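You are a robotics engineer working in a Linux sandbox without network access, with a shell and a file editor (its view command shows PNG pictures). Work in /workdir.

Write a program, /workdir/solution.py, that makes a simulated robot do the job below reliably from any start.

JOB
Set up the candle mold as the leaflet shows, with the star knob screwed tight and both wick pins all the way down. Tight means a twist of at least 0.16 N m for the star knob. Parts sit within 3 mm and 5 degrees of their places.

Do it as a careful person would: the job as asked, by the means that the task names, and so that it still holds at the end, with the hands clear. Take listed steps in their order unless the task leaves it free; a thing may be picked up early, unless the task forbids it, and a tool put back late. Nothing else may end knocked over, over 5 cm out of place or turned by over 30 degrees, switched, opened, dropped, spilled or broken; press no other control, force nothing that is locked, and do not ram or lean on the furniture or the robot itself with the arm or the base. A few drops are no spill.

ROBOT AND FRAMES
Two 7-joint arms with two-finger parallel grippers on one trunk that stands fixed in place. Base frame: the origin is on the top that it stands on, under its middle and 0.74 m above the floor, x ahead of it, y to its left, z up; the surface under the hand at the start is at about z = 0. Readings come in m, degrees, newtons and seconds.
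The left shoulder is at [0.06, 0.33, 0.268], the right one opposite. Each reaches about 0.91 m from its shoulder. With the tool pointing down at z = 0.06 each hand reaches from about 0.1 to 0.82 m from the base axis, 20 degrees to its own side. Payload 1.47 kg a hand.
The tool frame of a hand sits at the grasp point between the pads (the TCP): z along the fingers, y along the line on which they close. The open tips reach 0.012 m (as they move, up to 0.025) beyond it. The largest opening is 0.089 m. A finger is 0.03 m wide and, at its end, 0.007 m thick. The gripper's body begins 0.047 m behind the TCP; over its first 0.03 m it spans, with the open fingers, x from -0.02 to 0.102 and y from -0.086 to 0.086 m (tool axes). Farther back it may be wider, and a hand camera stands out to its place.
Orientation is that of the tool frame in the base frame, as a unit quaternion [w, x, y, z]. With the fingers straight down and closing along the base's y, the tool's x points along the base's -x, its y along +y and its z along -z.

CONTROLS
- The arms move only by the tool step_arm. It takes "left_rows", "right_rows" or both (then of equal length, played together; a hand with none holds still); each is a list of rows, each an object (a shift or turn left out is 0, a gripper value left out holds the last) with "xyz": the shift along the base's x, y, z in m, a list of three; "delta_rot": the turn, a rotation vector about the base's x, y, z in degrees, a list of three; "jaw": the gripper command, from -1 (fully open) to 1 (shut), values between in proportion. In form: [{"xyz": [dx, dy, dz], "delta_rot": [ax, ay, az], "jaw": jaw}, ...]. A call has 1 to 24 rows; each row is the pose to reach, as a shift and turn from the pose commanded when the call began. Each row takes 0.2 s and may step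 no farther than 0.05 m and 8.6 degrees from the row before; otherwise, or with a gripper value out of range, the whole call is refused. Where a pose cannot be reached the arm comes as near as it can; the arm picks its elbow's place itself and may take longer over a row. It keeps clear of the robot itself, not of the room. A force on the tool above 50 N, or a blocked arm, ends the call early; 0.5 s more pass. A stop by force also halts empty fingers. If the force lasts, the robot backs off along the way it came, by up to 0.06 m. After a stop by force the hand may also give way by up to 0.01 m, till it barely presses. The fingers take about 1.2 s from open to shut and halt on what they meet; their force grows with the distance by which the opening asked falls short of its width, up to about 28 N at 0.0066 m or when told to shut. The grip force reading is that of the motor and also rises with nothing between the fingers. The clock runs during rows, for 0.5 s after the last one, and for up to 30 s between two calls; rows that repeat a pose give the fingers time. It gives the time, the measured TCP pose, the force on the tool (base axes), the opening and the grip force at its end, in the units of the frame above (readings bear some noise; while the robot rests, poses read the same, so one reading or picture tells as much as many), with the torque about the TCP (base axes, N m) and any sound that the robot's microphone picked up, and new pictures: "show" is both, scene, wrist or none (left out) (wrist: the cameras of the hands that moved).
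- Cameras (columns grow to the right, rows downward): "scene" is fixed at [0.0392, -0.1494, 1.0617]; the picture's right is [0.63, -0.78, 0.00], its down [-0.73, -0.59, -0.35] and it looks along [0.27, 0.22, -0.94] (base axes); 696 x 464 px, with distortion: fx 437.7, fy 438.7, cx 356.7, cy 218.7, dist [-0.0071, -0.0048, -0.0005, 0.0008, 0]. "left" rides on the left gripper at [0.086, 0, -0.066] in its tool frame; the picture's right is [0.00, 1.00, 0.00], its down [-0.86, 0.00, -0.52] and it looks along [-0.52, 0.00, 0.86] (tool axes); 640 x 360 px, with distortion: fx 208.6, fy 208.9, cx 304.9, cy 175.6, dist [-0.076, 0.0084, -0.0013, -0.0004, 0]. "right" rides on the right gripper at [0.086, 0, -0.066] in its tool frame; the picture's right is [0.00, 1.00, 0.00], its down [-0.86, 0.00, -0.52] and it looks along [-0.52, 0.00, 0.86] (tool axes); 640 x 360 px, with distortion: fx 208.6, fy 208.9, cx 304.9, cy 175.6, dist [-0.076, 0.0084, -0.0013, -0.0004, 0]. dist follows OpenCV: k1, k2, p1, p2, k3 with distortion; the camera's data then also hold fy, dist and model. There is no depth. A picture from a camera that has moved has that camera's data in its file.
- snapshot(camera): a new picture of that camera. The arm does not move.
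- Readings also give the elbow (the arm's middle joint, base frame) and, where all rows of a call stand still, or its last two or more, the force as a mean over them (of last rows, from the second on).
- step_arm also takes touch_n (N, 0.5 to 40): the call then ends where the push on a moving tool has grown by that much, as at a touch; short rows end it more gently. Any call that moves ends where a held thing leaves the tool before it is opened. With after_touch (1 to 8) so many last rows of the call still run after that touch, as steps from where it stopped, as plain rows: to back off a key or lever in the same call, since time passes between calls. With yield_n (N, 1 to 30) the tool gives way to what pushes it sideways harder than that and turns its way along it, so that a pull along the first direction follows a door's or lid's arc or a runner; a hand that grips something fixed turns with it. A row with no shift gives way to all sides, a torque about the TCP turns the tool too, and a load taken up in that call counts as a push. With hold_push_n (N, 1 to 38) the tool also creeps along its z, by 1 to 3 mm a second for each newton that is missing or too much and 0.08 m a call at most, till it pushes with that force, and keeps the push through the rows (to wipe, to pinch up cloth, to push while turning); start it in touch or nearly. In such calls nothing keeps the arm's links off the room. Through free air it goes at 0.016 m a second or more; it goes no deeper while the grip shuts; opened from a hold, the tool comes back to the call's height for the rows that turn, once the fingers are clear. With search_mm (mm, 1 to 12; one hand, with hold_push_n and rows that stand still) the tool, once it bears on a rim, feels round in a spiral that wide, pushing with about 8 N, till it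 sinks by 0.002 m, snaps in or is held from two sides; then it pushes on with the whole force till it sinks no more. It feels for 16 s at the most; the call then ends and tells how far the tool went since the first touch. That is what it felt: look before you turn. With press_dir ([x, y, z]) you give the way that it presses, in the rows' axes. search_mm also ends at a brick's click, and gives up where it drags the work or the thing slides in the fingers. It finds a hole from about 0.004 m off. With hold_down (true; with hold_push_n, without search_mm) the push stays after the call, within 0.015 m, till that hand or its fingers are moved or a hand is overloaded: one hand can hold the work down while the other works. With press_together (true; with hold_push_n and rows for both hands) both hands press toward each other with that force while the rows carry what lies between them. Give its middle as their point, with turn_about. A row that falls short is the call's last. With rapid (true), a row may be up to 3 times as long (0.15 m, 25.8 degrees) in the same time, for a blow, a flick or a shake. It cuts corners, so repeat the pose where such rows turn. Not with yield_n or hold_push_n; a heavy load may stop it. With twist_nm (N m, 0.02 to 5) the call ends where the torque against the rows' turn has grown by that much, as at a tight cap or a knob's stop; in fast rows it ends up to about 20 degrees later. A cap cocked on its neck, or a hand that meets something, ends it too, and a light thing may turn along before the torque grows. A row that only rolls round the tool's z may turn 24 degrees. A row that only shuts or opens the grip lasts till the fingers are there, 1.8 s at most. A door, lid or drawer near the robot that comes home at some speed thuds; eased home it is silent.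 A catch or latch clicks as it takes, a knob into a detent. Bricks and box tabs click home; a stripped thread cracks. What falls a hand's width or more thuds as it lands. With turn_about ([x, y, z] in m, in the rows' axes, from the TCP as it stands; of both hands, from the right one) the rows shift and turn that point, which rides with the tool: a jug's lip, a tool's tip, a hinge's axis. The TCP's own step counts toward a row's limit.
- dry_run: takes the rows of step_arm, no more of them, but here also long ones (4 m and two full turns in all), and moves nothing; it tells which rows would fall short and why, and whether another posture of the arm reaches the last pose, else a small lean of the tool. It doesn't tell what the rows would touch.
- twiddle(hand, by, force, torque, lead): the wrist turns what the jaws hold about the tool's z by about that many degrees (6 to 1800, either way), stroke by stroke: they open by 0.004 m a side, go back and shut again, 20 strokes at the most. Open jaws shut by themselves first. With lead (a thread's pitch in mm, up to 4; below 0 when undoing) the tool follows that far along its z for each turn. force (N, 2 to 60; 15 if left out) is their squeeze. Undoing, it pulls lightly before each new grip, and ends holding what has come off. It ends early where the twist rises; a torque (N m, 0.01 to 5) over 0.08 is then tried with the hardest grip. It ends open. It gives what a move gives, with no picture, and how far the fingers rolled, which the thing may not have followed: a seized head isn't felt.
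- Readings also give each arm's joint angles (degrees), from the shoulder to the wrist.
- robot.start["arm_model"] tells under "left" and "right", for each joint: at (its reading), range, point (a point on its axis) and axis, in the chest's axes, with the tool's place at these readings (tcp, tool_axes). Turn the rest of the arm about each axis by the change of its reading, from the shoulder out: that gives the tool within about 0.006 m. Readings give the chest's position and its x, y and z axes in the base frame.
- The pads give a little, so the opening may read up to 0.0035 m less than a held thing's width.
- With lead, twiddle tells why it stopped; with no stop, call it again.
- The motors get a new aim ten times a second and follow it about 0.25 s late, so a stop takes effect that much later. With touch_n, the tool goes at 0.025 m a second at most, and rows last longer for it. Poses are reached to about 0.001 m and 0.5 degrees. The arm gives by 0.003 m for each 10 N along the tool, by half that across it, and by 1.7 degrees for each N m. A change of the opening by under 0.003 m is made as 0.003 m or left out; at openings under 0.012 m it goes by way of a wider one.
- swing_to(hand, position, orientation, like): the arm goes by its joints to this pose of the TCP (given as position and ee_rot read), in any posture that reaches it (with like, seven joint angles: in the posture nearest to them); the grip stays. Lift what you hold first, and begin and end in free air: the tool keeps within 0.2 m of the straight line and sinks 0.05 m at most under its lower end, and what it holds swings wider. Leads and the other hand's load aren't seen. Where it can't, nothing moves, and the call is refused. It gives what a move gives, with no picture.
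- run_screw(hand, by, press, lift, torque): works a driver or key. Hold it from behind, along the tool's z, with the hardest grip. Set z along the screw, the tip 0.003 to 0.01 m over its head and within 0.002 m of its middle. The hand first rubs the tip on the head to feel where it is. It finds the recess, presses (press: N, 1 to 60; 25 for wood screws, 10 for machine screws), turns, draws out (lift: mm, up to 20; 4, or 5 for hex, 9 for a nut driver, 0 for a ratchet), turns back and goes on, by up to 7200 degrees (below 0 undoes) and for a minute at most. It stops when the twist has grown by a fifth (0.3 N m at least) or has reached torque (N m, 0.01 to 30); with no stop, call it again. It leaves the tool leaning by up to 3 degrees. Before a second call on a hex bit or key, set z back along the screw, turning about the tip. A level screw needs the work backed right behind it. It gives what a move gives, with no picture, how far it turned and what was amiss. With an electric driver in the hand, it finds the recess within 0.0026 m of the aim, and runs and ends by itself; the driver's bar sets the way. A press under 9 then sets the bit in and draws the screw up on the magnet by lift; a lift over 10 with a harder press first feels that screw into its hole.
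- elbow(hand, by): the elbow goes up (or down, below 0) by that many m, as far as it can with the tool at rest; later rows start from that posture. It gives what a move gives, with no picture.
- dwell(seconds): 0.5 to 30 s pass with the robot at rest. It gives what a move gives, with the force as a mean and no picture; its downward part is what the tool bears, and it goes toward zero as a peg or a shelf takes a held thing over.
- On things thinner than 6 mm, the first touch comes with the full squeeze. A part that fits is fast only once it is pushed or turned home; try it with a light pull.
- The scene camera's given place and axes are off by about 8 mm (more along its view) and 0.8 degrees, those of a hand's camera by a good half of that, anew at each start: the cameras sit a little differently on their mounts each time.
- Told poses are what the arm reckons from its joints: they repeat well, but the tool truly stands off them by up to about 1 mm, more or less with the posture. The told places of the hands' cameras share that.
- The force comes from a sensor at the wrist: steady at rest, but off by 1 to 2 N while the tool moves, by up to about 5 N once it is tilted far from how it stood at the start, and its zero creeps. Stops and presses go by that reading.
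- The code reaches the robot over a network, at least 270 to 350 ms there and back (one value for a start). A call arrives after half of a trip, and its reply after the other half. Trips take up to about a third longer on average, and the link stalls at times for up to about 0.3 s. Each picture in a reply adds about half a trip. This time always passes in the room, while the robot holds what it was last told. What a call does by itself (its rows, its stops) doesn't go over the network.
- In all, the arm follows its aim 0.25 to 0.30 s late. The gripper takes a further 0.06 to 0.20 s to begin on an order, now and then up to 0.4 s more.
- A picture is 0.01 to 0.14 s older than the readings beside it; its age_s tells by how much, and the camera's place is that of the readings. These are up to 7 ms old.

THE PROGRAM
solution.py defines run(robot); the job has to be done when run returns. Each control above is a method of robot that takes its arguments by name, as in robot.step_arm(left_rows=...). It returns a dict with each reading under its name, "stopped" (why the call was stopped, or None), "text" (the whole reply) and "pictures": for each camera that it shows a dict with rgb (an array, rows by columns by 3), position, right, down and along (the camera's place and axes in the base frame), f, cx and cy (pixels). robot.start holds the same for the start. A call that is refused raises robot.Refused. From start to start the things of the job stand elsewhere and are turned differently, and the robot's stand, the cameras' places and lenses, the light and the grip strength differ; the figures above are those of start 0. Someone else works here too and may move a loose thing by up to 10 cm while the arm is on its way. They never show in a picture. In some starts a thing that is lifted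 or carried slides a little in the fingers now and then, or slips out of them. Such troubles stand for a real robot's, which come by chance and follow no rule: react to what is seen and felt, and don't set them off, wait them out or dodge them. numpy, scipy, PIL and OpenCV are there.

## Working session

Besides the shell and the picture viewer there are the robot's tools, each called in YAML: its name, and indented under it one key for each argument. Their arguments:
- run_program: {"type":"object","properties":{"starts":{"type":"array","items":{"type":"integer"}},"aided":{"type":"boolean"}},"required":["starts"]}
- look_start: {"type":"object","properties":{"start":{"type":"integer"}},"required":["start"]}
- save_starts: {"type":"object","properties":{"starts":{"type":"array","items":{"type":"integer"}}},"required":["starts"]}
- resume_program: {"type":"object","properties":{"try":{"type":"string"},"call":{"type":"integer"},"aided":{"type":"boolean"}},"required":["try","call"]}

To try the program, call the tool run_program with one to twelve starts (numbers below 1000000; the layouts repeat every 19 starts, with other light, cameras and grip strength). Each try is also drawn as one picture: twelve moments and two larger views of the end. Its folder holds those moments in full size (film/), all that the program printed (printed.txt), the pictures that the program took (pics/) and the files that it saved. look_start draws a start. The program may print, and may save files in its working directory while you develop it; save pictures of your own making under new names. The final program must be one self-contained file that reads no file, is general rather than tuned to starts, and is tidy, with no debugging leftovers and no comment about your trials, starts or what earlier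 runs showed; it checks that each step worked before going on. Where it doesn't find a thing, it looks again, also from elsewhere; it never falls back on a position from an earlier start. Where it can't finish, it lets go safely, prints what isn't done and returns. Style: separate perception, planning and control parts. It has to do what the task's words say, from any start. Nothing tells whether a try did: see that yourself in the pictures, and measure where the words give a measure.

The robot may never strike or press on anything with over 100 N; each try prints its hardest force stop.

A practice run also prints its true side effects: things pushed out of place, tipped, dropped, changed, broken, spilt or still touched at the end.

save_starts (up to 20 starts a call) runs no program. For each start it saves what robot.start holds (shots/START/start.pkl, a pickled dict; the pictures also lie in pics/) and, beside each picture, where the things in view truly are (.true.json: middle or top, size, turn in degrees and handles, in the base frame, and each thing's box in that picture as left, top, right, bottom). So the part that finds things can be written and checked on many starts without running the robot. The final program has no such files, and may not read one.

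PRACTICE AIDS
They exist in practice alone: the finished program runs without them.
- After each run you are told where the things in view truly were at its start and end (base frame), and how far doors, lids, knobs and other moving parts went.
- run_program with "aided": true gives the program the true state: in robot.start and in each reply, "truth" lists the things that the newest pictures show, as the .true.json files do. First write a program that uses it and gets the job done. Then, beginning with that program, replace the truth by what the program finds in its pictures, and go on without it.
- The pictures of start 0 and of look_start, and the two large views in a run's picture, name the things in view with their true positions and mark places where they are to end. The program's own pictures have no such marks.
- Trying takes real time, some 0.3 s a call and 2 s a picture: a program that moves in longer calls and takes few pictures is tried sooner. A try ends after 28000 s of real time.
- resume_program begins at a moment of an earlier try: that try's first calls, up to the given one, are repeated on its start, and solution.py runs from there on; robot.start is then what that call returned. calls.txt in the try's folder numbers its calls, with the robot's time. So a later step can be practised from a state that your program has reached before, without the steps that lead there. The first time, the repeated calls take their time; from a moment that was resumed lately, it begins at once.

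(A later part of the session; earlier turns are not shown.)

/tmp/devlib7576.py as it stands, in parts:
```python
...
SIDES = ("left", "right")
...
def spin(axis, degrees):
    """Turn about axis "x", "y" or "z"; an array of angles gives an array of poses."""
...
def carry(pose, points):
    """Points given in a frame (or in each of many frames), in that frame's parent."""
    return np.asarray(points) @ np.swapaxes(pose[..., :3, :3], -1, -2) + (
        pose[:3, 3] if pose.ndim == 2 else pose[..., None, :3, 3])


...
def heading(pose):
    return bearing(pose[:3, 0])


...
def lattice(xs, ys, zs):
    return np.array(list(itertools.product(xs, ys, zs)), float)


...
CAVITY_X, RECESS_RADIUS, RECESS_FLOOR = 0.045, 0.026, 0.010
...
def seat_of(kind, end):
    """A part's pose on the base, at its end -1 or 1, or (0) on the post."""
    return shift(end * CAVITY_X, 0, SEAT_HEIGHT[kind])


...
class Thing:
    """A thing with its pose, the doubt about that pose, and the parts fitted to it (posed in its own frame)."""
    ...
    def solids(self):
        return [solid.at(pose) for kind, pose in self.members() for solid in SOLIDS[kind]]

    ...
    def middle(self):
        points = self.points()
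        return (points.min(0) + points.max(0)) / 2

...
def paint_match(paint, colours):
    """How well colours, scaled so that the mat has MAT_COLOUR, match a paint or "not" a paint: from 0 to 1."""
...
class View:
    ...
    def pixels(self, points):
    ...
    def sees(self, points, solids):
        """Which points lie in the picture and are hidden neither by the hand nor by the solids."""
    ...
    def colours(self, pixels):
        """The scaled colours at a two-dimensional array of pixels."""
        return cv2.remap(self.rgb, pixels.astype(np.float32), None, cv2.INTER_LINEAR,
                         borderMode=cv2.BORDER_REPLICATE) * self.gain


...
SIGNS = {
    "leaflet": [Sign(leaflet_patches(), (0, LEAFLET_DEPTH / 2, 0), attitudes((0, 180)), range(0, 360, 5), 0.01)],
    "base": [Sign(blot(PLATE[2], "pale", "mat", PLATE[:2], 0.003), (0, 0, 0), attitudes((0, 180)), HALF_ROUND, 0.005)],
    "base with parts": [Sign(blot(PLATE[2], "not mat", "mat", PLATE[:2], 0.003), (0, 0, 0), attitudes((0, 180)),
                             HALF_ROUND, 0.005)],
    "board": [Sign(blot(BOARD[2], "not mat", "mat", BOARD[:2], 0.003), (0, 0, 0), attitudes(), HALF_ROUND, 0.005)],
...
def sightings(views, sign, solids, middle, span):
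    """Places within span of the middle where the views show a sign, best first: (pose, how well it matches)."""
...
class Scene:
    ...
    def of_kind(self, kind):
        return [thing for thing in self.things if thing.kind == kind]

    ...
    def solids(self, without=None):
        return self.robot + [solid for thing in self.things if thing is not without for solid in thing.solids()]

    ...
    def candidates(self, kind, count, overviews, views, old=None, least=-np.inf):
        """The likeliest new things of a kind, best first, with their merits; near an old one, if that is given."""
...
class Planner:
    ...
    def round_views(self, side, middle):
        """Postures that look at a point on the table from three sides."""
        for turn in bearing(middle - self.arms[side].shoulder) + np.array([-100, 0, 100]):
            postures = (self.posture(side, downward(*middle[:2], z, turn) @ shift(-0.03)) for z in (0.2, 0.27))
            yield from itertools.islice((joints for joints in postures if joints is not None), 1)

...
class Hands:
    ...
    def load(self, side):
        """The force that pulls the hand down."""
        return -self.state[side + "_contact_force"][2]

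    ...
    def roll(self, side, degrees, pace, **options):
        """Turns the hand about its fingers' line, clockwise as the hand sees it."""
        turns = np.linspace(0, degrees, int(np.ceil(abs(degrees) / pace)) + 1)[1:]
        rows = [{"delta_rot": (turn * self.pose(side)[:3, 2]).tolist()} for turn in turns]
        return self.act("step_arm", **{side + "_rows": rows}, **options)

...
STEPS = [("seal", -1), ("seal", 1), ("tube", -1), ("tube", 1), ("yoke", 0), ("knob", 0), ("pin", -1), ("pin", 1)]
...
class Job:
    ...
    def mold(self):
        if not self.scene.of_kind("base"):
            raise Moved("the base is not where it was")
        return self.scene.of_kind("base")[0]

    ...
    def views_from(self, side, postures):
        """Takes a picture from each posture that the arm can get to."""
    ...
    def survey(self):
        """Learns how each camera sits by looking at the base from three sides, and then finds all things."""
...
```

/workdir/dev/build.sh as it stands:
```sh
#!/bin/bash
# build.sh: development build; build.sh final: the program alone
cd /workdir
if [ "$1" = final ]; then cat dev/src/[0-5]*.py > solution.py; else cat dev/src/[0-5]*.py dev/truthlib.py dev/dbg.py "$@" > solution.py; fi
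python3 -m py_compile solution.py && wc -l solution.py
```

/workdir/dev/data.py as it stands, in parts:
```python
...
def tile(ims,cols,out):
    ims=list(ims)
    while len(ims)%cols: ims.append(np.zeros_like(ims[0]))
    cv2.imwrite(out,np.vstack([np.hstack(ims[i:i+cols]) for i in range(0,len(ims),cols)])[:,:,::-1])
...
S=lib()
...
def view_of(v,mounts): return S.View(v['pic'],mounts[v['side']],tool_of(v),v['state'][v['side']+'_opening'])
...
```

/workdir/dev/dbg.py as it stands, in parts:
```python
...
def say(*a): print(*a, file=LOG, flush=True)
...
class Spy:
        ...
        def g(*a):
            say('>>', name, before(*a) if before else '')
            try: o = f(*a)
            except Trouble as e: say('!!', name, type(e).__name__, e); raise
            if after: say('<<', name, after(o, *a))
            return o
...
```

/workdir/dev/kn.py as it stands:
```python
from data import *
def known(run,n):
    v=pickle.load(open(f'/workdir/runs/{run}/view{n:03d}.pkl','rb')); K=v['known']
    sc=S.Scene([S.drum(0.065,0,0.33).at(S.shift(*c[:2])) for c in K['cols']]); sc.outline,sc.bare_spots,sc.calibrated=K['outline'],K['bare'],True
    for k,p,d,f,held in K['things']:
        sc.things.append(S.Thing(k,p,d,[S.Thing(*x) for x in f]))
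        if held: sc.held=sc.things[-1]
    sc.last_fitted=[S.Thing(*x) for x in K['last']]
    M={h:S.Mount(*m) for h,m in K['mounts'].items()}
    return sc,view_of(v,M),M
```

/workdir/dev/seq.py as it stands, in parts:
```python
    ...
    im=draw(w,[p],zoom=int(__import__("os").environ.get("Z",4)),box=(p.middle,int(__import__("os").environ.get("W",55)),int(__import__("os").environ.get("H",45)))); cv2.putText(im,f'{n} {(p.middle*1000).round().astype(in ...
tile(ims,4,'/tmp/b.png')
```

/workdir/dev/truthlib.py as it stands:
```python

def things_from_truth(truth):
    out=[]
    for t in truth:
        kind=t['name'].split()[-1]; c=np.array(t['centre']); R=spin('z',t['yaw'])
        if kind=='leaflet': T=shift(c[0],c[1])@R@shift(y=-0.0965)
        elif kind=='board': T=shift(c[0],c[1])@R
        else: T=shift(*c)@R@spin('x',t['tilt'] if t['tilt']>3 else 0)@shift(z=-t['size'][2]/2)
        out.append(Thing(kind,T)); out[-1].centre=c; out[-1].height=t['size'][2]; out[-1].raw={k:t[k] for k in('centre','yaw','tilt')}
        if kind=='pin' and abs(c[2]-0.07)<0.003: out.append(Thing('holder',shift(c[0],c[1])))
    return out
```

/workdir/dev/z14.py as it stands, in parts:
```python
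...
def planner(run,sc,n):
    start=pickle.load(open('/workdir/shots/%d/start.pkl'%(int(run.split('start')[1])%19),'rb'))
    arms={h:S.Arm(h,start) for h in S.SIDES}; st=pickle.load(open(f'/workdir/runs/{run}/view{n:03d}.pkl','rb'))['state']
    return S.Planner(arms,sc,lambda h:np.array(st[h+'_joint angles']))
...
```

```bash
cd /workdir; grep -n -E "yo:l-30" runs/042_start198/log.txt; L=$(grep -n -E "yo:r0" runs/042_start198/log.txt | head -1 | cut -d: -f1); sed -n "$L,+75p" runs/042_start198/log.txt | cut -c1-230
```

```text
487:>> take ('yo:l-30*', 12.0)
>> take ('yo:r0', 2.8)
   c238 t627 step_ r 1x jaw=0.15  -> [261.1, 189.2, 176.1] F[0.5, 0.0, -0.3] Tz-0.01 op37.6/0 
   c239 t629 swing r   -> [316.9, 288.5, 233.9] F[0.2, 0.0, 0.0] Tz0.01 op37.6/0 
   c240 t631 swing r   -> [317.2, 288.7, 175.8] F[0.3, 0.0, -0.5] Tz0.01 op37.6/0 
>> look_at 
   c241 view72
<< look_at ('yoke', None, 0.89)
   c242 t634 step_ r 3x xyz=[15.4, 36.9, -97.3]  -> [333.1, 326.4, 80.2] F[0.4, 0.6, 0.8] Tz0.01 op37.6/0 
>> look_at 
   c243 view73
<< look_at ('yoke', None, 0.66)
   c244 t638 step_ r 7x xyz=[-0.1, -1.8, -41.4] delta_rot=[-0.05, 0.16, 0.41] {'touch_n': 5} -> [332.4, 323.7, 36.7] F[0.1, -0.3, -0.2] Tz0.01 op37.6/0 
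   c245 t639 step_ r 1x jaw=1.0  -> [332.3, 323.7, 36.9] F[0.0, -0.7, 1.1] Tz0.0 op20.0/29 
   c246 t641 step_ r 5x xyz=[-14.7, -36.0, 139.2] delta_rot=[0.02, 0.24, -0.26]  -> [317.4, 287.2, 174.3] F[0.3, -0.1, -0.9] Tz0.01 op0.0/18 stopped in row 5 (right hand): the held thing left the tool; the commanded pose is now th
   c247 t642 step_ r 1x xyz=[0.2, 0.5, 1.8] delta_rot=[0.18, -0.57, -0.18]  -> [317.6, 287.5, 175.8] F[0.3, 0.1, -0.2] Tz0.0 op0.0/22 
   c248 view74
>> check_hold 
!! check_hold Moved the yoke slipped out
!! take Moved the yoke slipped out
   c249 t644 step_ r 1x jaw=0.15  -> [317.7, 287.4, 175.6] F[0.3, -0.1, -0.3] Tz-0.01 op38.0/0 
>> search 
   c250 view75
   c251 t649 swing r   -> [319.6, -200.2, 380.9] F[0.3, -0.3, 0.2] Tz0.01 op38.0/0 
   c252 view76
   c253 t653 swing r   -> [500.6, 0.4, 379.9] F[-0.3, 0.1, -0.3] Tz0.0 op38.0/0 
   c254 view77
   c255 t655 swing r   -> [465.5, -262.5, 425.9] F[-0.4, 0.5, -0.2] Tz0.0 op38.0/0 
   c256 t658 swing r   -> [201.5, -599.8, 400.1] F[-0.1, 0.0, 0.1] Tz0.01 op38.0/0 
   c257 t660 swing l   -> [319.7, 198.7, 380.0] F[-0.8, 0.5, 0.4] Tz-0.01 op68.0/0 
   c258 view78
   c259 t664 swing l   -> [499.8, -0.3, 380.2] F[-0.9, 0.2, 0.1] Tz0.03 op68.0/0 
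   c260 view79
<< search [('base', [249.0, 117.0, 67.0], 0), ('yoke', [320.0, 300.0, 19.0], 90), [('yoke', 0)]]
>> fetch 
<< fetch 472
>> take ('yo:l-30*', 12.0)
   c261 t674 step_ l 1x jaw=0.19  -> [499.7, -0.3, 380.2] F[-0.9, 0.1, 0.2] Tz0.04 op36.0/0 
   c262 t676 swing l   -> [447.8, 195.1, 425.7] F[-0.4, 0.1, 0.0] Tz0.01 op36.0/0 
   c263 t678 swing l   -> [361.4, 359.8, 174.7] F[-0.7, 0.1, -0.1] Tz0.05 op36.0/0 
>> look_at 
   c264 view80
<< look_at ('yoke', None, 0.71)
   c265 t681 step_ l 3x xyz=[-0.0, 0.0, -98.3]  -> [361.0, 360.3, 76.5] F[-0.6, 0.4, -0.3] Tz0.05 op36.0/0 
>> look_at 
   c266 view81
<< look_at ('yoke', None, 0.46)
   c267 t685 step_ l 6x xyz=[-10.1, -17.6, -34.8] delta_rot=[-0.05, 0.01, -0.29] {'touch_n': 5} -> [351.3, 342.7, 41.7] F[-0.7, 0.4, -0.2] Tz0.04 op36.0/0 
   c268 t687 step_ l 1x jaw=1.0  -> [350.8, 342.9, 41.8] F[-0.9, 0.7, 0.2] Tz0.06 op18.0/28 
   c269 t688 step_ l 4x xyz=[0.0, 0.0, 136.1] delta_rot=[0.05, -0.01, 0.29]  -> [350.9, 342.7, 178.0] F[-0.8, 0.2, -1.8] Tz0.06 op18.0/28 
   c270 view82
>> check_hold 
<< check_hold (None, [0.55, 0.57, 0.63, 0.61])
>> deliver 
>> set_down 
   c271 t692 swing l   -> [386.0, -0.8, 284.0] F[-0.7, 0.3, -0.7] Tz-0.03 op18.0/28 
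   c272 t694 swing l   -> [404.4, -172.4, 272.3] F[-1.2, 0.9, -1.1] Tz-0.06 op18.0/28 
   c273 t696 swing l   -> [420.5, -345.0, 271.3] F[-2.1, 1.5, -1.4] Tz0.05 op18.0/28 
   c274 view83
>> check_hold 
<< check_hold (None, [0.24, 0.48, 0.59, 0.61])
   c275 t699 step_ l 4x xyz=[0.5, -0.1, -134.5] delta_rot=[1.7, 2.0, 0.02]  -> [421.2, -345.2, 136.9] F[-1.6, 1.5, -1.9] Tz0.03 op18.0/28 
   c276 t702 step_ l 12x xyz=[0.0, 0.0, -12.0] {'touch_n': 3} -> [421.4, -345.1, 128.7] F[-1.8, 1.2, 0.1] Tz0.04 op18.0/28 stopped in row 12 (left hand): the force on the tool changed by as much as was asked; the commanded pose no
   c277 t704 step_ l 1x jaw=0.19  -> [421.4, -345.1, 128.6] F[-1.8, 1.4, -0.3] Tz0.04 op35.6/0 
   c278 t705 step_ l 3x xyz=[-26.3, 21.1, 21.5]  -> [394.9, -324.5, 149.4] F[-1.5, 1.2, -0.5] Tz0.05 op35.6/0 
   c279 view84
   c280 t708 step_ l 1x xyz=[-1.3, 0.5, 24.9] delta_rot=[-1.58, -1.94, -0.21]  -> [393.6, -323.5, 175.4] F[-1.8, 1.3, -0.6] Tz0.05 op35.6/0 
>> search 
   c281 view85
   c282 t711 swing l   -> [347.6, -234.2, 315.4] F[-1.9, 1.2, -0.3] Tz0.07 op35.6/0 
   c283 t714 swing l   -> [319.6, 200.3, 380.3] F[-0.4, 0.0, 0.1] Tz0.02 op35.6/0 
   c284 view86
   c285 t717 swing l   -> [500.5, -0.5, 380.3] F[-0.9, 0.4, -0.1] Tz0.05 op35.6/0 
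   c286 view87
   c287 t720 swing l   -> [460.0, 423.6, 426.0] F[-0.3, -0.2, 0.1] Tz-0.01 op36.0/0 
   c288 t722 swing l   -> [198.9, 600.6, 400.5] F[-0.3, 0.4, 0.2] Tz-0.02 op35.6/0 
   c289 t725 swing r   -> [319.9, -200.5, 380.3] F[0.3, 0.0, 0.1] Tz0.01 op38.0/0 
```

```bash
cd /workdir/dev; cat > z16.py <<'E'
from kn import *
run=sys.argv[1]; ims=[]
for n in map(int,sys.argv[2:]):
    sc,w,M=known(run,n); im=w.rgb.copy()
    o=np.c_[sc.outline[:,0],np.zeros(len(sc.outline))]
    P=np.vstack([np.linspace(a,b,12) for a,b in zip(o,np.roll(o,-1,0))])
    for u in w.pixels(P)[w.sees(P,[])]: cv2.circle(im,tuple(np.round(u).astype(int).tolist()),1,(255,0,255),-1)
    cv2.putText(im,str(n),(4,18),0,0.6,(255,255,0),2); ims.append(im)
tile(ims,2,'/tmp/b.png')
E
OMP_NUM_THREADS=1 python3 z16.py 042_start198 83 84 85 88 90 91
```

```text
(no output)
```

View /tmp/b.png

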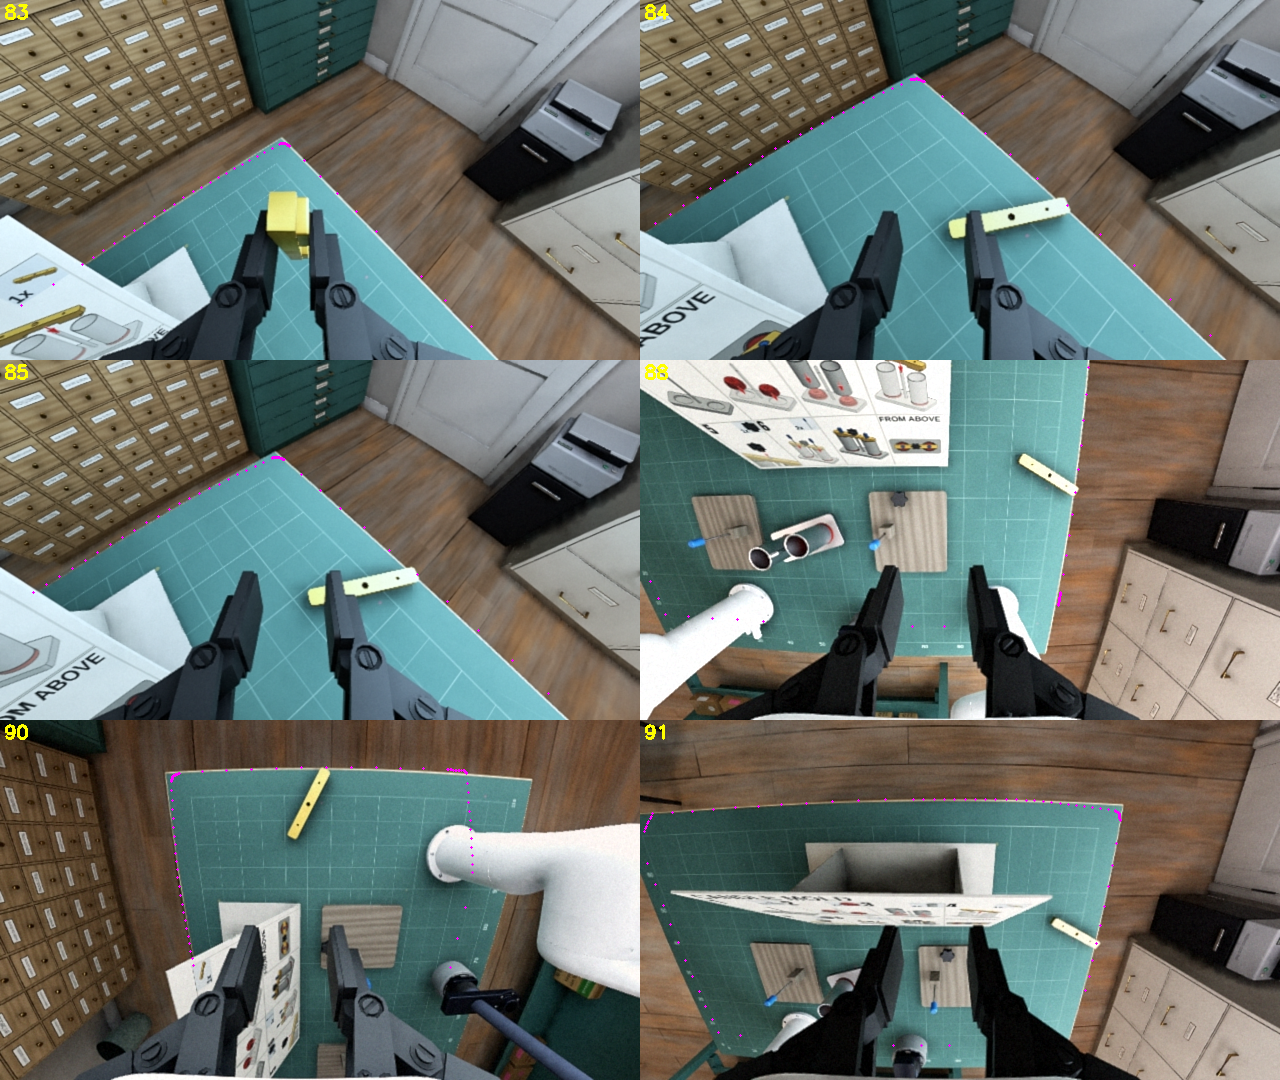

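```bash
cd /workdir/dev; cat > z17.py <<'E'
from kn import *
run='042_start198'
sc,w,M=known(run,85)
V={n:view_of(pickle.load(open(f'/workdir/runs/{run}/view{n:03d}.pkl','rb')),M) for n in range(84,96)}
P=np.array([0.389,-0.427,0.018])
for n,v in V.items():
    c=v.colours(v.pixels((P+[[0,0,0],[0.003,0.003,0],[-0.004,-0.004,0]]))[None])[0]
    print(n,v.sees(P[None],sc.solids()),c.round(2).tolist(),S.paint_match('yellow',c).round(2),(c/v.gain).round().tolist())
for ns in ([85],[86,87,88,89],range(86,96)):
    vs=[V[n] for n in ns]
    for sign in S.SIGNS['yoke']:
        print(ns,[(r[0][:2,3].round(3).tolist(),round(S.heading(r[0])),round(r[1],2)) for r in S.itertools.islice(S.sightings(vs,sign,sc.solids(),S.TABLE_MIDDLE,S.TABLE_SPAN),4)])
    print([(round(m,2),g.middle.round(3),round(g.tilt)) for m,g in sc.candidates('yoke',1,vs,[V[85]]+vs)])
E
OMP_NUM_THREADS=1 python3 z17.py
```

```text
84 [ True] [[0.11999999731779099, 0.10000000149011612, 0.019999999552965164], [0.47999998927116394, 0.49000000953674316, 0.33000001311302185], [1.6699999570846558, 1.6799999475479126, 1.3700000047683716]] [1.   0.51 0.  ] [[16.0, 15.0, 4.0], [67.0, 73.0, 55.0], [232.0, 250.0, 227.0]]
85 [ True] [[0.12999999523162842, 0.14000000059604645, 0.019999999552965164], [0.5699999928474426, 0.5600000023841858, 0.38999998569488525], [1.6799999475479126, 1.6699999570846558, 1.3700000047683716]] [1.   0.44 0.  ] [[18.0, 21.0, 4.0], [81.0, 86.0, 66.0], [239.0, 255.0, 232.0]]
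86 [ True] [[2.5899999141693115, 2.490000009536743, 2.2899999618530273], [2.9100000858306885, 2.799999952316284, 2.640000104904175], [1.2000000476837158, 1.2200000286102295, 1.0399999618530273]] [0. 0. 0.] [[213.0, 227.0, 221.0], [239.0, 255.0, 254.0], [99.0, 111.0, 100.0]]
87 [False] [[0.9800000190734863, 1.5499999523162842, 1.5], [0.9900000095367432, 1.559999942779541, 1.4900000095367432], [0.9900000095367432, 1.559999942779541, 1.4900000095367432]] [0. 0. 0.] [[100.0, 174.0, 184.0], [101.0, 175.0, 183.0], [101.0, 175.0, 183.0]]
88 [ True] [[0.3799999952316284, 0.3499999940395355, 0.1899999976158142], [1.340000033378601, 1.3600000143051147, 1.100000023841858], [1.899999976158142, 1.940000057220459, 1.7899999618530273]] [1. 0. 0.] [[51.0, 46.0, 25.0], [179.0, 178.0, 148.0], [254.0, 254.0, 240.0]]
89 [ True] [[1.8200000524520874, 1.7799999713897705, 1.3799999952316284], [1.9299999475479126, 1.8799999952316284, 1.5299999713897705], [2.25, 2.2300000190734863, 2.0299999713897705]] [0.06 0.   0.  ] [[206.0, 201.0, 159.0], [218.0, 213.0, 176.0], [254.0, 252.0, 234.0]]
90 [ True] [[0.27000001072883606, 0.1899999976158142, 0.0], [2.0299999713897705, 1.8300000429153442, 1.0299999713897705], [2.0199999809265137, 1.850000023841858, 1.059999942779541]] [1. 1. 1.] [[28.0, 20.0, 0.0], [210.0, 194.0, 113.0], [208.0, 196.0, 116.0]]
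91 [ True] [[1.2100000381469727, 1.1100000143051147, 0.6899999976158142], [1.8799999952316284, 1.8300000429153442, 1.409999966621399], [2.640000104904175, 2.640000104904175, 2.380000114440918]] [0.83 0.1  0.  ] [[113.0, 102.0, 63.0], [176.0, 168.0, 128.0], [247.0, 243.0, 217.0]]
92 [ True] [[0.7099999785423279, 0.6399999856948853, 0.28999999165534973], [2.2200000286102295, 2.2300000190734863, 1.850000023841858], [2.640000104904175, 2.680000066757202, 2.4100000858306885]] [1. 0. 0.] [[69.0, 61.0, 27.0], [215.0, 212.0, 174.0], [255.0, 255.0, 227.0]]
93 [False] [[0.949999988079071, 1.1799999475479126, 0.9300000071525574], [0.9599999785423279, 1.090000033378601, 0.699999988079071], [0.9700000286102295, 1.340000033378601, 1.2699999809265137]] [0.   0.92 0.  ] [[81.0, 113.0, 93.0], [82.0, 105.0, 70.0], [83.0, 129.0, 128.0]]
94 [ True] [[2.049999952316284, 2.0, 1.7200000286102295], [2.7799999713897705, 2.619999885559082, 2.4200000762939453], [1.7899999618530273, 1.7400000095367432, 1.4500000476837158]] [0. 0. 0.] [[182.0, 194.0, 178.0], [247.0, 254.0, 251.0], [159.0, 169.0, 150.0]]
95 [ True] [[2.4000000953674316, 2.3399999141693115, 2.140000104904175], [2.430000066757202, 2.380000114440918, 2.2300000190734863], [1.2300000190734863, 1.2400000095367432, 1.0199999809265137]] [0. 0. 0.] [[228.0, 243.0, 238.0], [231.0, 248.0, 247.0], [117.0, 129.0, 113.0]]
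[85] [([0.704, -0.264], 90, 0.36), ([0.704, -0.216], 90, 0.36), ([0.704, -0.308], 90, 0.35), ([0.704, -0.38], 90, 0.35)]
[85] [([0.856, -0.34], 0, 0.61), ([0.856, -0.408], 0, 0.6), ([0.856, -0.204], 0, 0.56), ([0.86, -0.272], 0, 0.46)]
[]
[86, 87, 88, 89] [([0.912, 0.096], 90, 0.35), ([0.912, 0.02], 90, 0.34), ([0.912, -0.056], 90, 0.33), ([0.972, 0.132], 90, 0.32)]
[86, 87, 88, 89] [([0.924, 0.092], 0, 0.3), ([0.908, -0.124], 0, 0.29), ([0.908, 0.072], 0, 0.29), ([0.908, -0.06], 0, 0.29)]
[]
range(86, 96) [([0.852, -0.356], 96, 0.34), ([0.848, -0.312], 96, 0.3), ([0.884, -0.404], 132, 0.3), ([0.924, -0.424], 108, 0.27)]
range(86, 96) [([0.932, -0.448], 0, 0.3), ([0.856, -0.364], 0, 0.25), ([0.888, -0.396], 0, 0.25), ([0.916, -0.404], 0, 0.24)]
[]
```

```bash
cd /workdir; cat dev/x_resume.py; cat dev/x_drop.py; tail -5 runs/042_start208/calls.txt | cut -c1-200; ls runs/042_start208 | tail -5; grep -n -E "DROP|search|report|take" runs/042_start208/log.txt | tail -22 | cut -c1-200; cat dev/src/35_grasps.py
```

```text
def prepare(job, spy):
    job.scene.last_fitted = [Thing(k, seat_of(k, e)) for k, e in STEPS[:7]]
    job.knob_tight = True


# ---- practice only: lets parts fall, to try the recovery
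def prepare(job, spy):
    rng = np.random.default_rng(int(abs(job.hands.state['left_position'][0] * 1e4 + job.hands.state['right_position'][1] * 1e7)) + int(spy.start['pictures']['left']['rgb'].sum()))
    steps = [STEPS[i] for i in rng.choice(8, 3, replace=False)]
    todo = {step: rng.choice(['lift', 'lift', 'mid', 'mold', 'hover']) for step in steps}
    print('drops', {f'{k}{e}': str(v) for (k, e), v in todo.items()})
    seen = Counter(); view, swing = job.view, job.hands.swing
    def due(when):
        step = job.steps_left()[0] if job.steps_left() else None
        if job.hold and todo.get(step) == when and not job.slipped():
            del todo[step]; return True
    def drop():
        side = job.hold.side; say('## DROP', job.scene.held.kind, r1(job.hands.pose(side)[:3, 3]))
        job.hands.grip(side, job.hold.transfer.grasp.wide); job.hands.grip(side, 0)
    def new_view(side):
        if job.hold:
            seen[id(job.hold)] += 1; keep.append(job.hold)
            if due({1: 'lift', 2: 'mold', 3: 'hover'}.get(seen[id(job.hold)], '')): drop()
        return view(side)
    def new_swing(arm, joints):
        if job.hold and job.hold.side == arm.side and due('mid'):
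            swing(arm, (job.hands.joints(arm.side) + joints) / 2); drop(); raise Trouble('it was dropped')
        return swing(arm, joints)
    keep = []; job.view, job.hands.swing = new_view, new_swing
278 742.5 s step_arm
279 742.8 s snapshot
280 744.3 s step_arm
281 747.3 s swing_to
282 749.6 s swing_to
view074.pkl
view075.pkl
view076.pkl
view077.pkl
view078.pkl
260:<< search [('base', [256.0, 129.0, 68.0], 0), [('knob', 0)]]
263:>> take ('kn:l0*', 3.7)
276:!! take Moved things at the knob are not as they were
280:>> take ('kn:l0*', 3.5)
306:>> search 
318:<< search [('base', [256.0, 129.0, 68.0], 0), ('knob', [439.0, -219.0, 16.0], 89), [('knob', 0)]]
321:>> take ('kn:r60*', 9.4)
352:>> take ('kn:l0', 1.1)
373:## DROP knob [256.6, 128.5, 188.9]
386:>> search 
388:<< search [('base', [256.0, 129.0, 68.0], 0), ('knob', [256.0, 130.0, 132.0], 1), [('knob', 0)]]
391:>> take ('kn:l0', 0.6)
454:report knob 0.81 [-0.1, 0.2, -0.7] 0.0
458:>> take ('pi:l0', 1.1)
483:report yoke 0.77 [0.3, 0.1, 0.0] 0.0
486:## DROP pin [254.2, 89.4, 266.1]
500:>> search 
502:<< search [('base', [249.0, 133.0, 68.0], 0), ('pin', [274.0, 281.0, 70.0], 0), [('pin', 1)]]
505:>> take ('pi:r0', 1.5)
533:report yoke 0.78 [0.2, -0.8, -0.0] 0.1
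542:report yoke 0.84 [0.1, -0.6, -0.0] 0.1
554:report pin 0.93 [0.0, -0.5, -0.9] 0.2


@dataclass(eq=False)
class Grasp:
    """A tool pose in the part's frame, the opening that holds the part, and the opening to come with."""
    pose: np.ndarray
    width: float
    pitch: float
    cost: float

    @property
    def wide(self):
        return min(self.width + 0.018, FULL_OPENING)

    @property
    def in_line(self):
        """Whether a roll of the hand turns the part about its own axis."""
        return angle_between(self.pose[:3, 2], -UP) < 4 and np.linalg.norm(invert(self.pose)[:2, 3]) < 0.003


def pinch(width, spot, pitch, across=0.0, depth=0.0, cost=0.0):
    """A grasp that closes along the y of a frame in the part, coming down its z but for the pitch.

    The frame's origin lies "depth" behind the fingertips and "across" off their middle.
    """
    pose = spot @ spin("x", 180) @ spin("y", pitch) @ shift(-across, 0, depth - tip_reach(width))
    return Grasp(pose, width, pitch, cost + 0.3 * (pitch < 0))


def usual_grasps(kind):
    """Grasps from about the part's upper side that leave its foot free for the seat."""
    for pitch in range(-60, 61, 10):
        sine, cost = np.sin(np.radians(abs(pitch))), (abs(pitch) / 25) ** 1.5
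        corner = -np.sign(pitch) * min(0.008, 0.0004 * abs(pitch))
        dip = (0.015 - abs(corner)) * sine
        if kind == "seal" and abs(pitch) <= 40:
            yield pinch(2 * FLANGE_RADIUS, shift(z=0.0045 + dip), pitch, corner, cost=cost)
        elif kind == "tube":
            for grip, more in ((0.030, 0.0), (0.018, 1.0)):
                yield pinch(2 * TUBE_RADIUS, shift(z=TUBE_LENGTH - grip), pitch, corner, cost=cost + more)
        elif kind == "yoke" and abs(pitch) <= 30:
            yield pinch(YOKE[1], shift(z=0.004 + 0.015 * sine), pitch, cost=cost)
        elif kind == "knob":
            spot = shift(z=max(HUB_TOP, 0.003 + 0.015 * sine))
            yield pinch(STAR_FLATS, spot, pitch, cost=cost)
            yield pinch(2 * STAR_RADIUS, spot @ spin("z", 30), pitch, cost=cost + 1)
        elif kind == "pin":
            yield pinch(2 * HEAD_RADIUS, shift(z=HEAD_BOTTOM + 0.003 + dip), pitch, corner, cost=cost)


# Where else a part can be pinched: (width, frame in the part, least depth between the pads).
PINCHES = {
    "seal": [(2 * FLANGE_RADIUS, shift(z=0.006), 0.001), (2 * PLUG_RADIUS, shift(z=0.013), 0.002)],
    "tube": [(2 * TUBE_RADIUS, shift(z=TUBE_LENGTH - grip), 0.004) for grip in (0.024, 0.012)],
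    "yoke": [(YOKE[1], shift(x, 0, z), 0.002) for x, z in ((0.0, 0.012), (-0.055, 0.009), (0.055, 0.009))]
    + [(YOKE[2], shift(0.05, 0, 0.009) @ spin("x", turn), 0.002) for turn in (-90, 90)],
    "knob": [(STAR_FLATS, shift(z=0.017), 0.003), (KNOB_TOP, shift(z=KNOB_TOP / 2) @ spin("x", 90), 0.003)]
    + [(2 * STAR_RADIUS, shift(z=height) @ spin("z", 30), 0.002) for height in (0.017, 0.0135)],
    "pin": [(2 * HEAD_RADIUS, shift(z=0.107), 0.002)]
    + [(2 * SHAFT_RADIUS, shift(z=height), 0.0015) for height in (0.075, 0.05)],
}


def other_grasps(kind, step):
    """Grasps from any side, for parts that lie awkwardly.

    A seal's plug is the last resort, since the shutting fingers may land on the flange.
    """
    for (width, spot, depth), pitch, across in itertools.product(PINCHES[kind], range(-180, 180, step),
                                                                 (0.0, -0.009, 0.009)):
        depth += 0.003 * abs(np.sin(np.radians(pitch))) * (kind != "pin")
        cost = 2 + abs(pitch) / 60 + 50 * abs(across) + 100 * abs(spot[0, 3]) + 4 * (width == 2 * PLUG_RADIUS)
        yield pinch(width, spot, pitch, across, depth, cost)


@dataclass
class Visit:
    """A reach to a tool pose: the first posture, the corners of the ways in and out, and the gap under the part."""
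    side: str
    joints: np.ndarray
    way_in: list
    way_out: list
    cost: float
    gap: float = 0.0


CLEAR_HEIGHT, BACK_OFF = 0.145, 0.04


def ways_up(arm, pose, first, below):
    """Ways from a tool pose, through a first shift, to where what hangs "below" the TCP is over everything."""
    near = moved(pose, first)
    home = unit((arm.shoulder - pose[:3, 3]) * (1, 1, 0))
    rise = max(CLEAR_HEIGHT + below - near[2, 3], 0.015)
    for inward in (0.0, 0.04, 0.09, 0.15, -0.05):
        yield [near, moved(near, rise * UP + inward * home)]


def hang_of(load):
    return max(0.03, -min(solid.surface()[:, 2].min() for solid in load.solids()))


def plan_visit(space, pose, opening, load, lift, joints_now, taking, roll):
    """Plans the empty way (along the fingers) and the loaded way (upward) to and from a tool pose."""
    arm = space.arm
    postures = arm.postures(pose)
    if not len(postures):
        return None
    costs = arm.strain(postures) + np.abs(postures - joints_now).max(1) / 300
    costs[(space.link_gaps(postures) < 0) | (arm.room_to_roll(postures) < roll)] = np.inf
    below = hang_of(Thing(load.kind, frame(pose[:3, :3]) @ load.pose))

    def load_passes(path):
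        """A part that is taken from right beside something only has to get steadily away from that."""
        tools = arm.tool(path[int(lift / 0.012) + 1:])
        gaps, way = space.load_gaps(tools, load), cdist(tools[:, :3, 3], tools[:1, :3, 3])
        return (gaps > taking * np.minimum(gaps[0] - 0.001 + 0.15 * way, 0)).all()

    def hand_passes(path):
        """The open hand has to keep off the part itself."""
        centres, radii = hand_balls(opening)
        return all((solid.at(pose).distance(carry(arm.tool(path), centres)) > radii).all() for solid in load.solids())

    def first_free(joints, ways, passes):
        for way in ways:
            path = arm.follow(joints, way)
            if path is not None and space.path_gaps(path, opening).min() > 0 and passes(path):
                return way, path[-1]
        return None

    for _ in range(4):
        best = int(np.argmin(costs))
        if not np.isfinite(costs[best]):
            break
        joints, cost = postures[best], costs[best]
        costs[np.abs(postures - joints).max(1) < 25] = np.inf
        empty = first_free(joints, ways_up(arm, pose, -BACK_OFF * pose[:3, 2], 0.03), hand_passes)
        loaded = empty and first_free(joints, ways_up(arm, pose, lift * UP, below), load_passes)
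        if loaded:
            (way_in, begin), (way_out, _) = (empty, loaded) if taking else (loaded, empty)
            return Visit(arm.side, begin, way_in[::-1] + [pose], way_out, float(cost))
    return None


def tool_poses(space, part_poses, grasp):
    """The (cost, tool pose) pairs of a grasp at which the hand is free and maybe in reach, cheapest first."""
    poses = part_poses @ grasp.pose
    wrist = poses[:, :3, 3] - WRIST_TO_TCP[2] * poses[:, :3, 2] - space.arm.shoulder
    poses = poses[(poses[:, 2, 2] < -0.3) & (np.linalg.norm(wrist, axis=1) < 0.72)]
    if not len(poses):
        return []
    gaps = np.minimum(space.hand_gaps(poses, grasp.wide), space.hand_gaps(poses, grasp.width))
    costs = (np.maximum(0, 1 - gaps / 0.015) ** 2).sum(1) + 2 * (1 + poses[:, 2, 2]) + 3 * np.abs(poses[:, 2, 1])
    return [(costs[i], poses[i]) for i in np.argsort(costs) if gaps[i].min() > 0]


def best_visit(space, kind, part_poses, grasp, joints_now, taking, lift, roll=0.0):
    """The best of the first few visits that work with this grasp at any of the part's poses."""
    load, best, tries = Thing(kind, invert(grasp.pose)), None, 0
    for cost, pose in tool_poses(space, part_poses, grasp):
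        if best is not None and (cost + 0.3 > best.cost or tries > 5):
            break
        visit = plan_visit(space, pose, grasp.wide, load, lift, joints_now, taking, roll)
        tries += visit is not None
        if visit is not None and (best is None or visit.cost + cost < best.cost):
            visit.cost += cost
            best = visit
    return best
```

```bash
cd /workdir; cat dev/src/40_control.py dev/src/15_hand.py
```

```text
# ======================================================================================================
# Control
# ======================================================================================================

SHORT_SWING = 20.0


def jaw_for(opening):
    return float(np.clip(1 - 2 * opening / FULL_OPENING, -1, 1))


class Hands:
    """Moves the arms and keeps their newest readings."""

    def __init__(self, robot):
        self.robot = robot
        self.state = robot.start
        self.aims = {}

    def ask(self, control, **arguments):
        try:
            return getattr(self.robot, control)(**arguments)
        except self.robot.Refused as refusal:
            raise Barred(f"{control} was refused: {refusal}") from None

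    def act(self, control, **arguments):
        """Calls a control that moves; returns why it was stopped, or None."""
        self.state, self.aims = self.ask(control, **arguments), {}
        return self.state["stopped"]

    def picture(self, side):
        return self.ask("snapshot", camera=side)["pictures"][side]

    def pose(self, side):
        w, x, y, z = self.state[side + "_ee_rot"]
        return frame(Rotation.from_quat([x, y, z, w]).as_matrix(), self.state[side + "_position"])

    def is_at(self, side, pose, distance, angle):
        way, turn = difference(self.pose(side), pose)
        return np.linalg.norm(way) < distance and np.linalg.norm(turn) < angle

    def aim(self, side):
        """The pose from which rows count: the one last commanded or, where that is not known, the measured one."""
        known = side in self.aims and self.is_at(side, self.aims[side], 0.002, 1.5)
        return self.aims[side] if known else self.pose(side)

    def joints(self, side):
        return np.array(self.state[side + "_joint angles"], float)

    def opening(self, side):
        return self.state[side + "_opening"]

    def holds(self, side, width):
        """Whether the shut fingers have something of about this width between them."""
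        return 0.75 * width < self.opening(side) < width + 0.005

    def height(self, side):
        return self.state[side + "_position"][2]

    def load(self, side):
        """The force that pulls the hand down."""
        return -self.state[side + "_contact_force"][2]

    def twist(self, side):
        """The torque with which the hand turns something about the fingers' line, clockwise as it sees it."""
        return -np.dot(self.state[side + "_ft_torque"], self.pose(side)[:3, 2])

    def swing(self, arm, joints):
        """Swings to a posture; where the robot finds no way that far, it is given the way in halves."""
        start, pose = self.joints(arm.side), arm.tool(joints)
        x, y, z, w = Rotation.from_matrix(pose[:3, :3]).as_quat().tolist()
        try:
            stopped = self.act("swing_to", hand=arm.side, position=pose[:3, 3].tolist(), orientation=[w, x, y, z],
                               like=joints.tolist())
        except Barred:
            if np.abs(joints - start).max() < SHORT_SWING:
                raise
            self.swing(arm, (start + joints) / 2)
            return self.swing(arm, joints)
        if stopped:
            raise Trouble(f"the {arm.side} arm was stopped on its way: {stopped}")
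        self.aims[arm.side] = pose

    def play(self, side, poses, **options):
        """Plays one row for each pose; returns why it was stopped, or None."""
        start = self.aim(side)
        rows = [{"xyz": way.tolist(), "delta_rot": turn.tolist()}
                for way, turn in (difference(start, pose) for pose in poses)]
        stopped = self.act("step_arm", **{side + "_rows": rows}, **options)
        if not stopped and "hold_push_n" not in options:
            self.aims[side] = poses[-1]
        return stopped

    def move(self, side, corners, step=0.04, **options):
        """Goes along straight lines through the corners."""
        corners = [self.aim(side)] + corners
        for stretch in range(13):
            poses = [pose for a, b in zip(corners, corners[1:])
                     for pose in between(a, b, min(step * 1.3 ** stretch, 0.048), 8.0)]
            if len(poses) <= 24:
                break
        return self.play(side, poses, **options)

    def go(self, side, corners, **options):
        """The same through free air, where any stop or shortfall is trouble."""
        stopped = self.move(side, corners, **options)
        if stopped or not self.is_at(side, corners[-1], 0.006, 4):
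            raise Trouble(f"the {side} hand did not arrive: {stopped or 'it fell short'}")

    def lift(self, side, by, **options):
        return self.move(side, [moved(self.aim(side), by * UP)], **options)

    def sink(self, side, depth, pace):
        """Goes straight down, at this pace (m a row), till the hand touches something."""
        return self.lift(side, -depth, step=pace, touch_n=3)

    def press(self, side, newtons):
        self.play(side, [self.aim(side)] * 3, hold_push_n=newtons, press_dir=[0, 0, -1])

    def roll(self, side, degrees, pace, **options):
        """Turns the hand about its fingers' line, clockwise as the hand sees it."""
        turns = np.linspace(0, degrees, int(np.ceil(abs(degrees) / pace)) + 1)[1:]
        rows = [{"delta_rot": (turn * self.pose(side)[:3, 2]).tolist()} for turn in turns]
        return self.act("step_arm", **{side + "_rows": rows}, **options)

    def grip(self, side, opening):
        """Drives the fingers to an opening; returns the one that they reach."""
        if abs(self.opening(side) - opening) > 0.003:
            aims = self.aims
            self.act("step_arm", **{side + "_rows": [{"jaw": jaw_for(opening)}]})
            self.aims = aims
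        return self.opening(side)

    def lower(self, side, height):
        """Feels its way down toward a height of the hand; returns by how much it stays above that."""
        for _ in range(4):
            start = self.height(side)
            long_way = [(start - 0.008, 0.001), (height + 0.008, 0.004)] if start - height > 0.03 else []
            for goal, pace in long_way + [(height - 0.002, 0.001)]:
                if self.height(side) > goal and self.sink(side, self.height(side) - goal, pace):
                    break
            touch = self.height(side)
            self.press(side, 5)
            if self.height(side) - height < 0.002 or touch - self.height(side) < 0.001:
                break
        return self.height(side) - height

    def start_thread(self, arm):
        """Turns the held knob onto the post under a light push; returns whether it then stands a light pull."""
        side = arm.side
        turn = min(float(arm.room_to_roll(self.joints(side))), 200.0)
        self.roll(side, turn, 12, hold_push_n=4, twist_nm=SNUG_TWIST)
        height = self.height(side)
        for _ in range(8):
            self.lift(side, 0.0008)
            if self.load(side) > 2.0:
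                return True
            if self.height(side) > height + 0.002:
                break
        self.lift(side, 0.005)
        self.roll(side, -turn, 20)
        return False

    def tighten(self, arm):
        """Grips the knob and turns it in small steps, under a push that keeps the base from turning along.

        The torque scatters while the fingers hold the knob, so it is read at rest. Returns whether two of the
        last three readings show the full twist.
        """
        side = arm.side
        if arm.room_to_roll(self.joints(side)) < 50:
            self.roll(side, -60, 20)
        zero, twists, tight = self.twist(side), [], False
        if abs(self.grip(side, 0) - STAR_FLATS) < 0.006:
            self.press(side, 13)
            while not tight and len(twists) < 20 and not self.roll(side, 2.5, 1.25):
                twists.append(self.twist(side) - zero)
                tight = sum(twist > TIGHT_TWIST for twist in twists[-3:]) >= 2
            self.press(side, 1)
        return tight

    def screw_down(self, arm):
        """Runs the knob down its thread till it is snug and then tightens it; returns whether it is tight."""
        for _ in range(8):
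            snug = self.act("twiddle", hand=arm.side, by=1800, lead=THREAD_PITCH_MM, torque=SNUG_TWIST)
            if snug and self.tighten(arm):
                return True
        return False


FULL_OPENING = 0.0889
MAST = [drum(0.055, 0, 0.09), box(0.19, 0.06, 0, 0.125, x=-0.03),
        drum(0.04, 0, 0.95).at(shift(0.016, 0, 0) @ spin("y", -13.7))]


def tip_reach(opening):
    """How far the fingertips stand beyond the TCP."""
    return float(np.sqrt(0.055 ** 2 - (opening / 2 - 0.009) ** 2) - 0.030)


def hand_solids(opening):
    """The parts of a hand that stand in its camera's view, in the tool frame."""
    pad, tip = opening / 2, tip_reach(opening)
    fingers = [box(0.032, width, tip - back, tip - front, y=side * (pad + width / 2)) for side in (-1, 1)
               for width, front, back in ((0.008, -0.001, 0.02), (0.015, 0.008, 0.05), (0.04, 0.03, 0.1))]
    return fingers + [box(0.054, 0.12, -0.12, -0.044)]
```

```bash
cd /workdir/dev; cp -r src src_bak_042; cat > x_round.py <<'E'

def prepare(job, spy):
    job.scene.last_fitted = [Thing(k, seat_of(k, e)) for k, e in STEPS]
    job.knob_tight = True
    def assemble():
        job.survey()
        for side in SIDES:
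            for middle in (job.mold.middle, carry(job.mold.pose, (-CAVITY_X, 0, 0))):
                say('## ROUND', side)
                list(job.views_from(side, job.planner.round_views(side, middle)))
    job.assemble = assemble
E
cd ..; dev/build.sh dev/x_round.py; cat runs/042_start208/printed.txt | tail
```

```text
2378 solution.py
drops {'yoke0': 1, 'knob0': 1, 'pin-1': 2}
At the yoke: the yoke slipped out.
At the knob: things at the knob are not as they were.
At the knob: the knob slipped out.
At the pin: the pin slipped out.
The mold is set up.
se:l-20 se:l0 tu:l0 tu:r10 yo:r0 kn:l0* kn:l0* kn:r60* kn:l0 kn:l0 pi:l0 pi:r0 cpu 158
```

resume_program:
  try: "042_start208"
  call: 282

```text
start 208: the program ran to its end; ended at 744 s after 61 calls; force stops 0; side effects: none; picture: runs/043_start208/film.png
truly, at the start (base frame, m): mold base middle [0.256, 0.129, 0.062], turned -80.0 degrees; mold seal middle [0.205, 0.283, 0.018], turned -90.0 degrees; mold tube middle [0.265, 0.37, 0.052], turned -90.0 degrees; wick pin middle [0.273, 0.281, 0.07], turned -90.0 degrees; mold seal middle [0.161, -0.202, 0.018], turned -91.0 degrees; mold tube middle [0.285, -0.209, 0.052], turned 106.0 degrees; wick pin middle [0.267, -0.098, 0.07], turned -92.0 degrees; mold yoke middle [0.332, 0.325, 0.018], turned -90.0 degrees; star knob middle [0.377, -0.106, 0.016], turned 104.0 degrees; candle mold leaflet middle [0.532, 0.073, 0.133], turned -85.0 degrees; yoke board middle [0.26, 0.325, 0.025], turned -90.0 degrees; star knob board middle [0.255, -0.142, 0.025], turned -92.0 degrees
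truly, at the end (base frame, m): mold base middle [0.256, 0.129, 0.062], turned -80.0 degrees; mold seal middle [0.248, 0.173, 0.019], turned 165.0 degrees; mold tube middle [0.248, 0.173, 0.063], turned -79.0 degrees; wick pin middle [0.248, 0.259, 0.014], turned 75.0 degrees; mold seal middle [0.264, 0.085, 0.019], turned 154.0 degrees; mold tube middle [0.265, 0.085, 0.063], turned 135.0 degrees; wick pin middle [0.108, 0.086, 0.005], turned 95.0 degrees; mold yoke middle [0.257, 0.129, 0.108], turned -79.0 degrees; star knob middle [0.377, -0.106, 0.016], turned 104.0 degrees
The mold is set up.
 cpu 12
```

```bash
cd /workdir/dev; cat > z18.py <<'E'
from kn import *
import os
rng=np.random.default_rng(0)
runs=sorted(os.path.basename(r) for r in glob.glob('/workdir/runs/04[012]_*')+glob.glob('/workdir/runs/038_*'))
R={'plate':[],'yoke':[],'board':[],'leaf':[]}
for run in runs:
    try: sc,w,M=known(run,12)
    except Exception as e: continue
    for n in range(1,11):
        v=view_of(pickle.load(open(f'/workdir/runs/{run}/view{n:03d}.pkl','rb')),M)
        for key,kind,pts in (('plate','base',S.lattice((-0.012,0.012),(-0.028,0.028),(0.012,))),('yoke','yoke',S.lattice((-0.06,-0.025,0.025,0.06),(0,),(0.018,))),('board','board',S.lattice((-0.07,0.07),(-0.07,0.07),(0.009,))),('leaf','leaflet',S.carry(S.spin('x',63),S.lattice((-0.2,0.2),(0.02,0.28),(0,))))):
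            for t in sc.of_kind(kind):
                P=S.carry(t.pose,pts); s=v.sees(P,sc.solids(t))
                if s.sum()>1: R[key].append(np.median(v.colours(v.pixels(P[s])[None])[0],0))
for k,c in R.items():
    c=np.array(c); r,g,b=c.T; top=c.max(1)+0.08; cool=(g-r)/top; warm=(g-b)/top
    q=[1,5,25,50,75,95,99]
    print(k,len(c),'top',np.percentile(top,q).round(2),'cool',np.percentile(cool,q).round(2),'warm',np.percentile(warm,q).round(2),'yellow',np.percentile(S.paint_match('yellow',c),q).round(2))
    if k=='yoke': print(np.c_[top,cool,warm][warm<0.3].round(2))
E
OMP_NUM_THREADS=1 python3 z18.py
```

```text
plate 350 top [1.55 1.65 1.88 2.03 2.19 2.83 3.14] cool [-0.07 -0.05 -0.02 -0.    0.01  0.03  0.05] warm [-0.05 -0.04 -0.01 -0.01  0.01  0.02  0.05] yellow [0. 0. 0. 0. 0. 0. 0.]
yoke 265 top [1.49 1.62 1.86 2.04 2.21 2.77 3.08] cool [-0.28 -0.26 -0.2  -0.18 -0.15 -0.11 -0.08] warm [0.45 0.46 0.48 0.49 0.5  0.51 0.51] yellow [1. 1. 1. 1. 1. 1. 1.]
[]
board 409 top [1.11 1.24 1.34 1.42 1.56 1.73 1.89] cool [-0.14 -0.12 -0.09 -0.06 -0.04 -0.01  0.01] warm [0.05 0.06 0.08 0.09 0.11 0.12 0.13] yellow [0. 0. 0. 0. 0. 0. 0.]
leaf 187 top [1.35 1.43 1.62 1.82 2.02 2.44 2.68] cool [-0.05 -0.03 -0.01  0.    0.02  0.04  0.08] warm [-0.    0.01  0.03  0.04  0.05  0.06  0.07] yellow [0. 0. 0. 0. 0. 0. 0.]
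```

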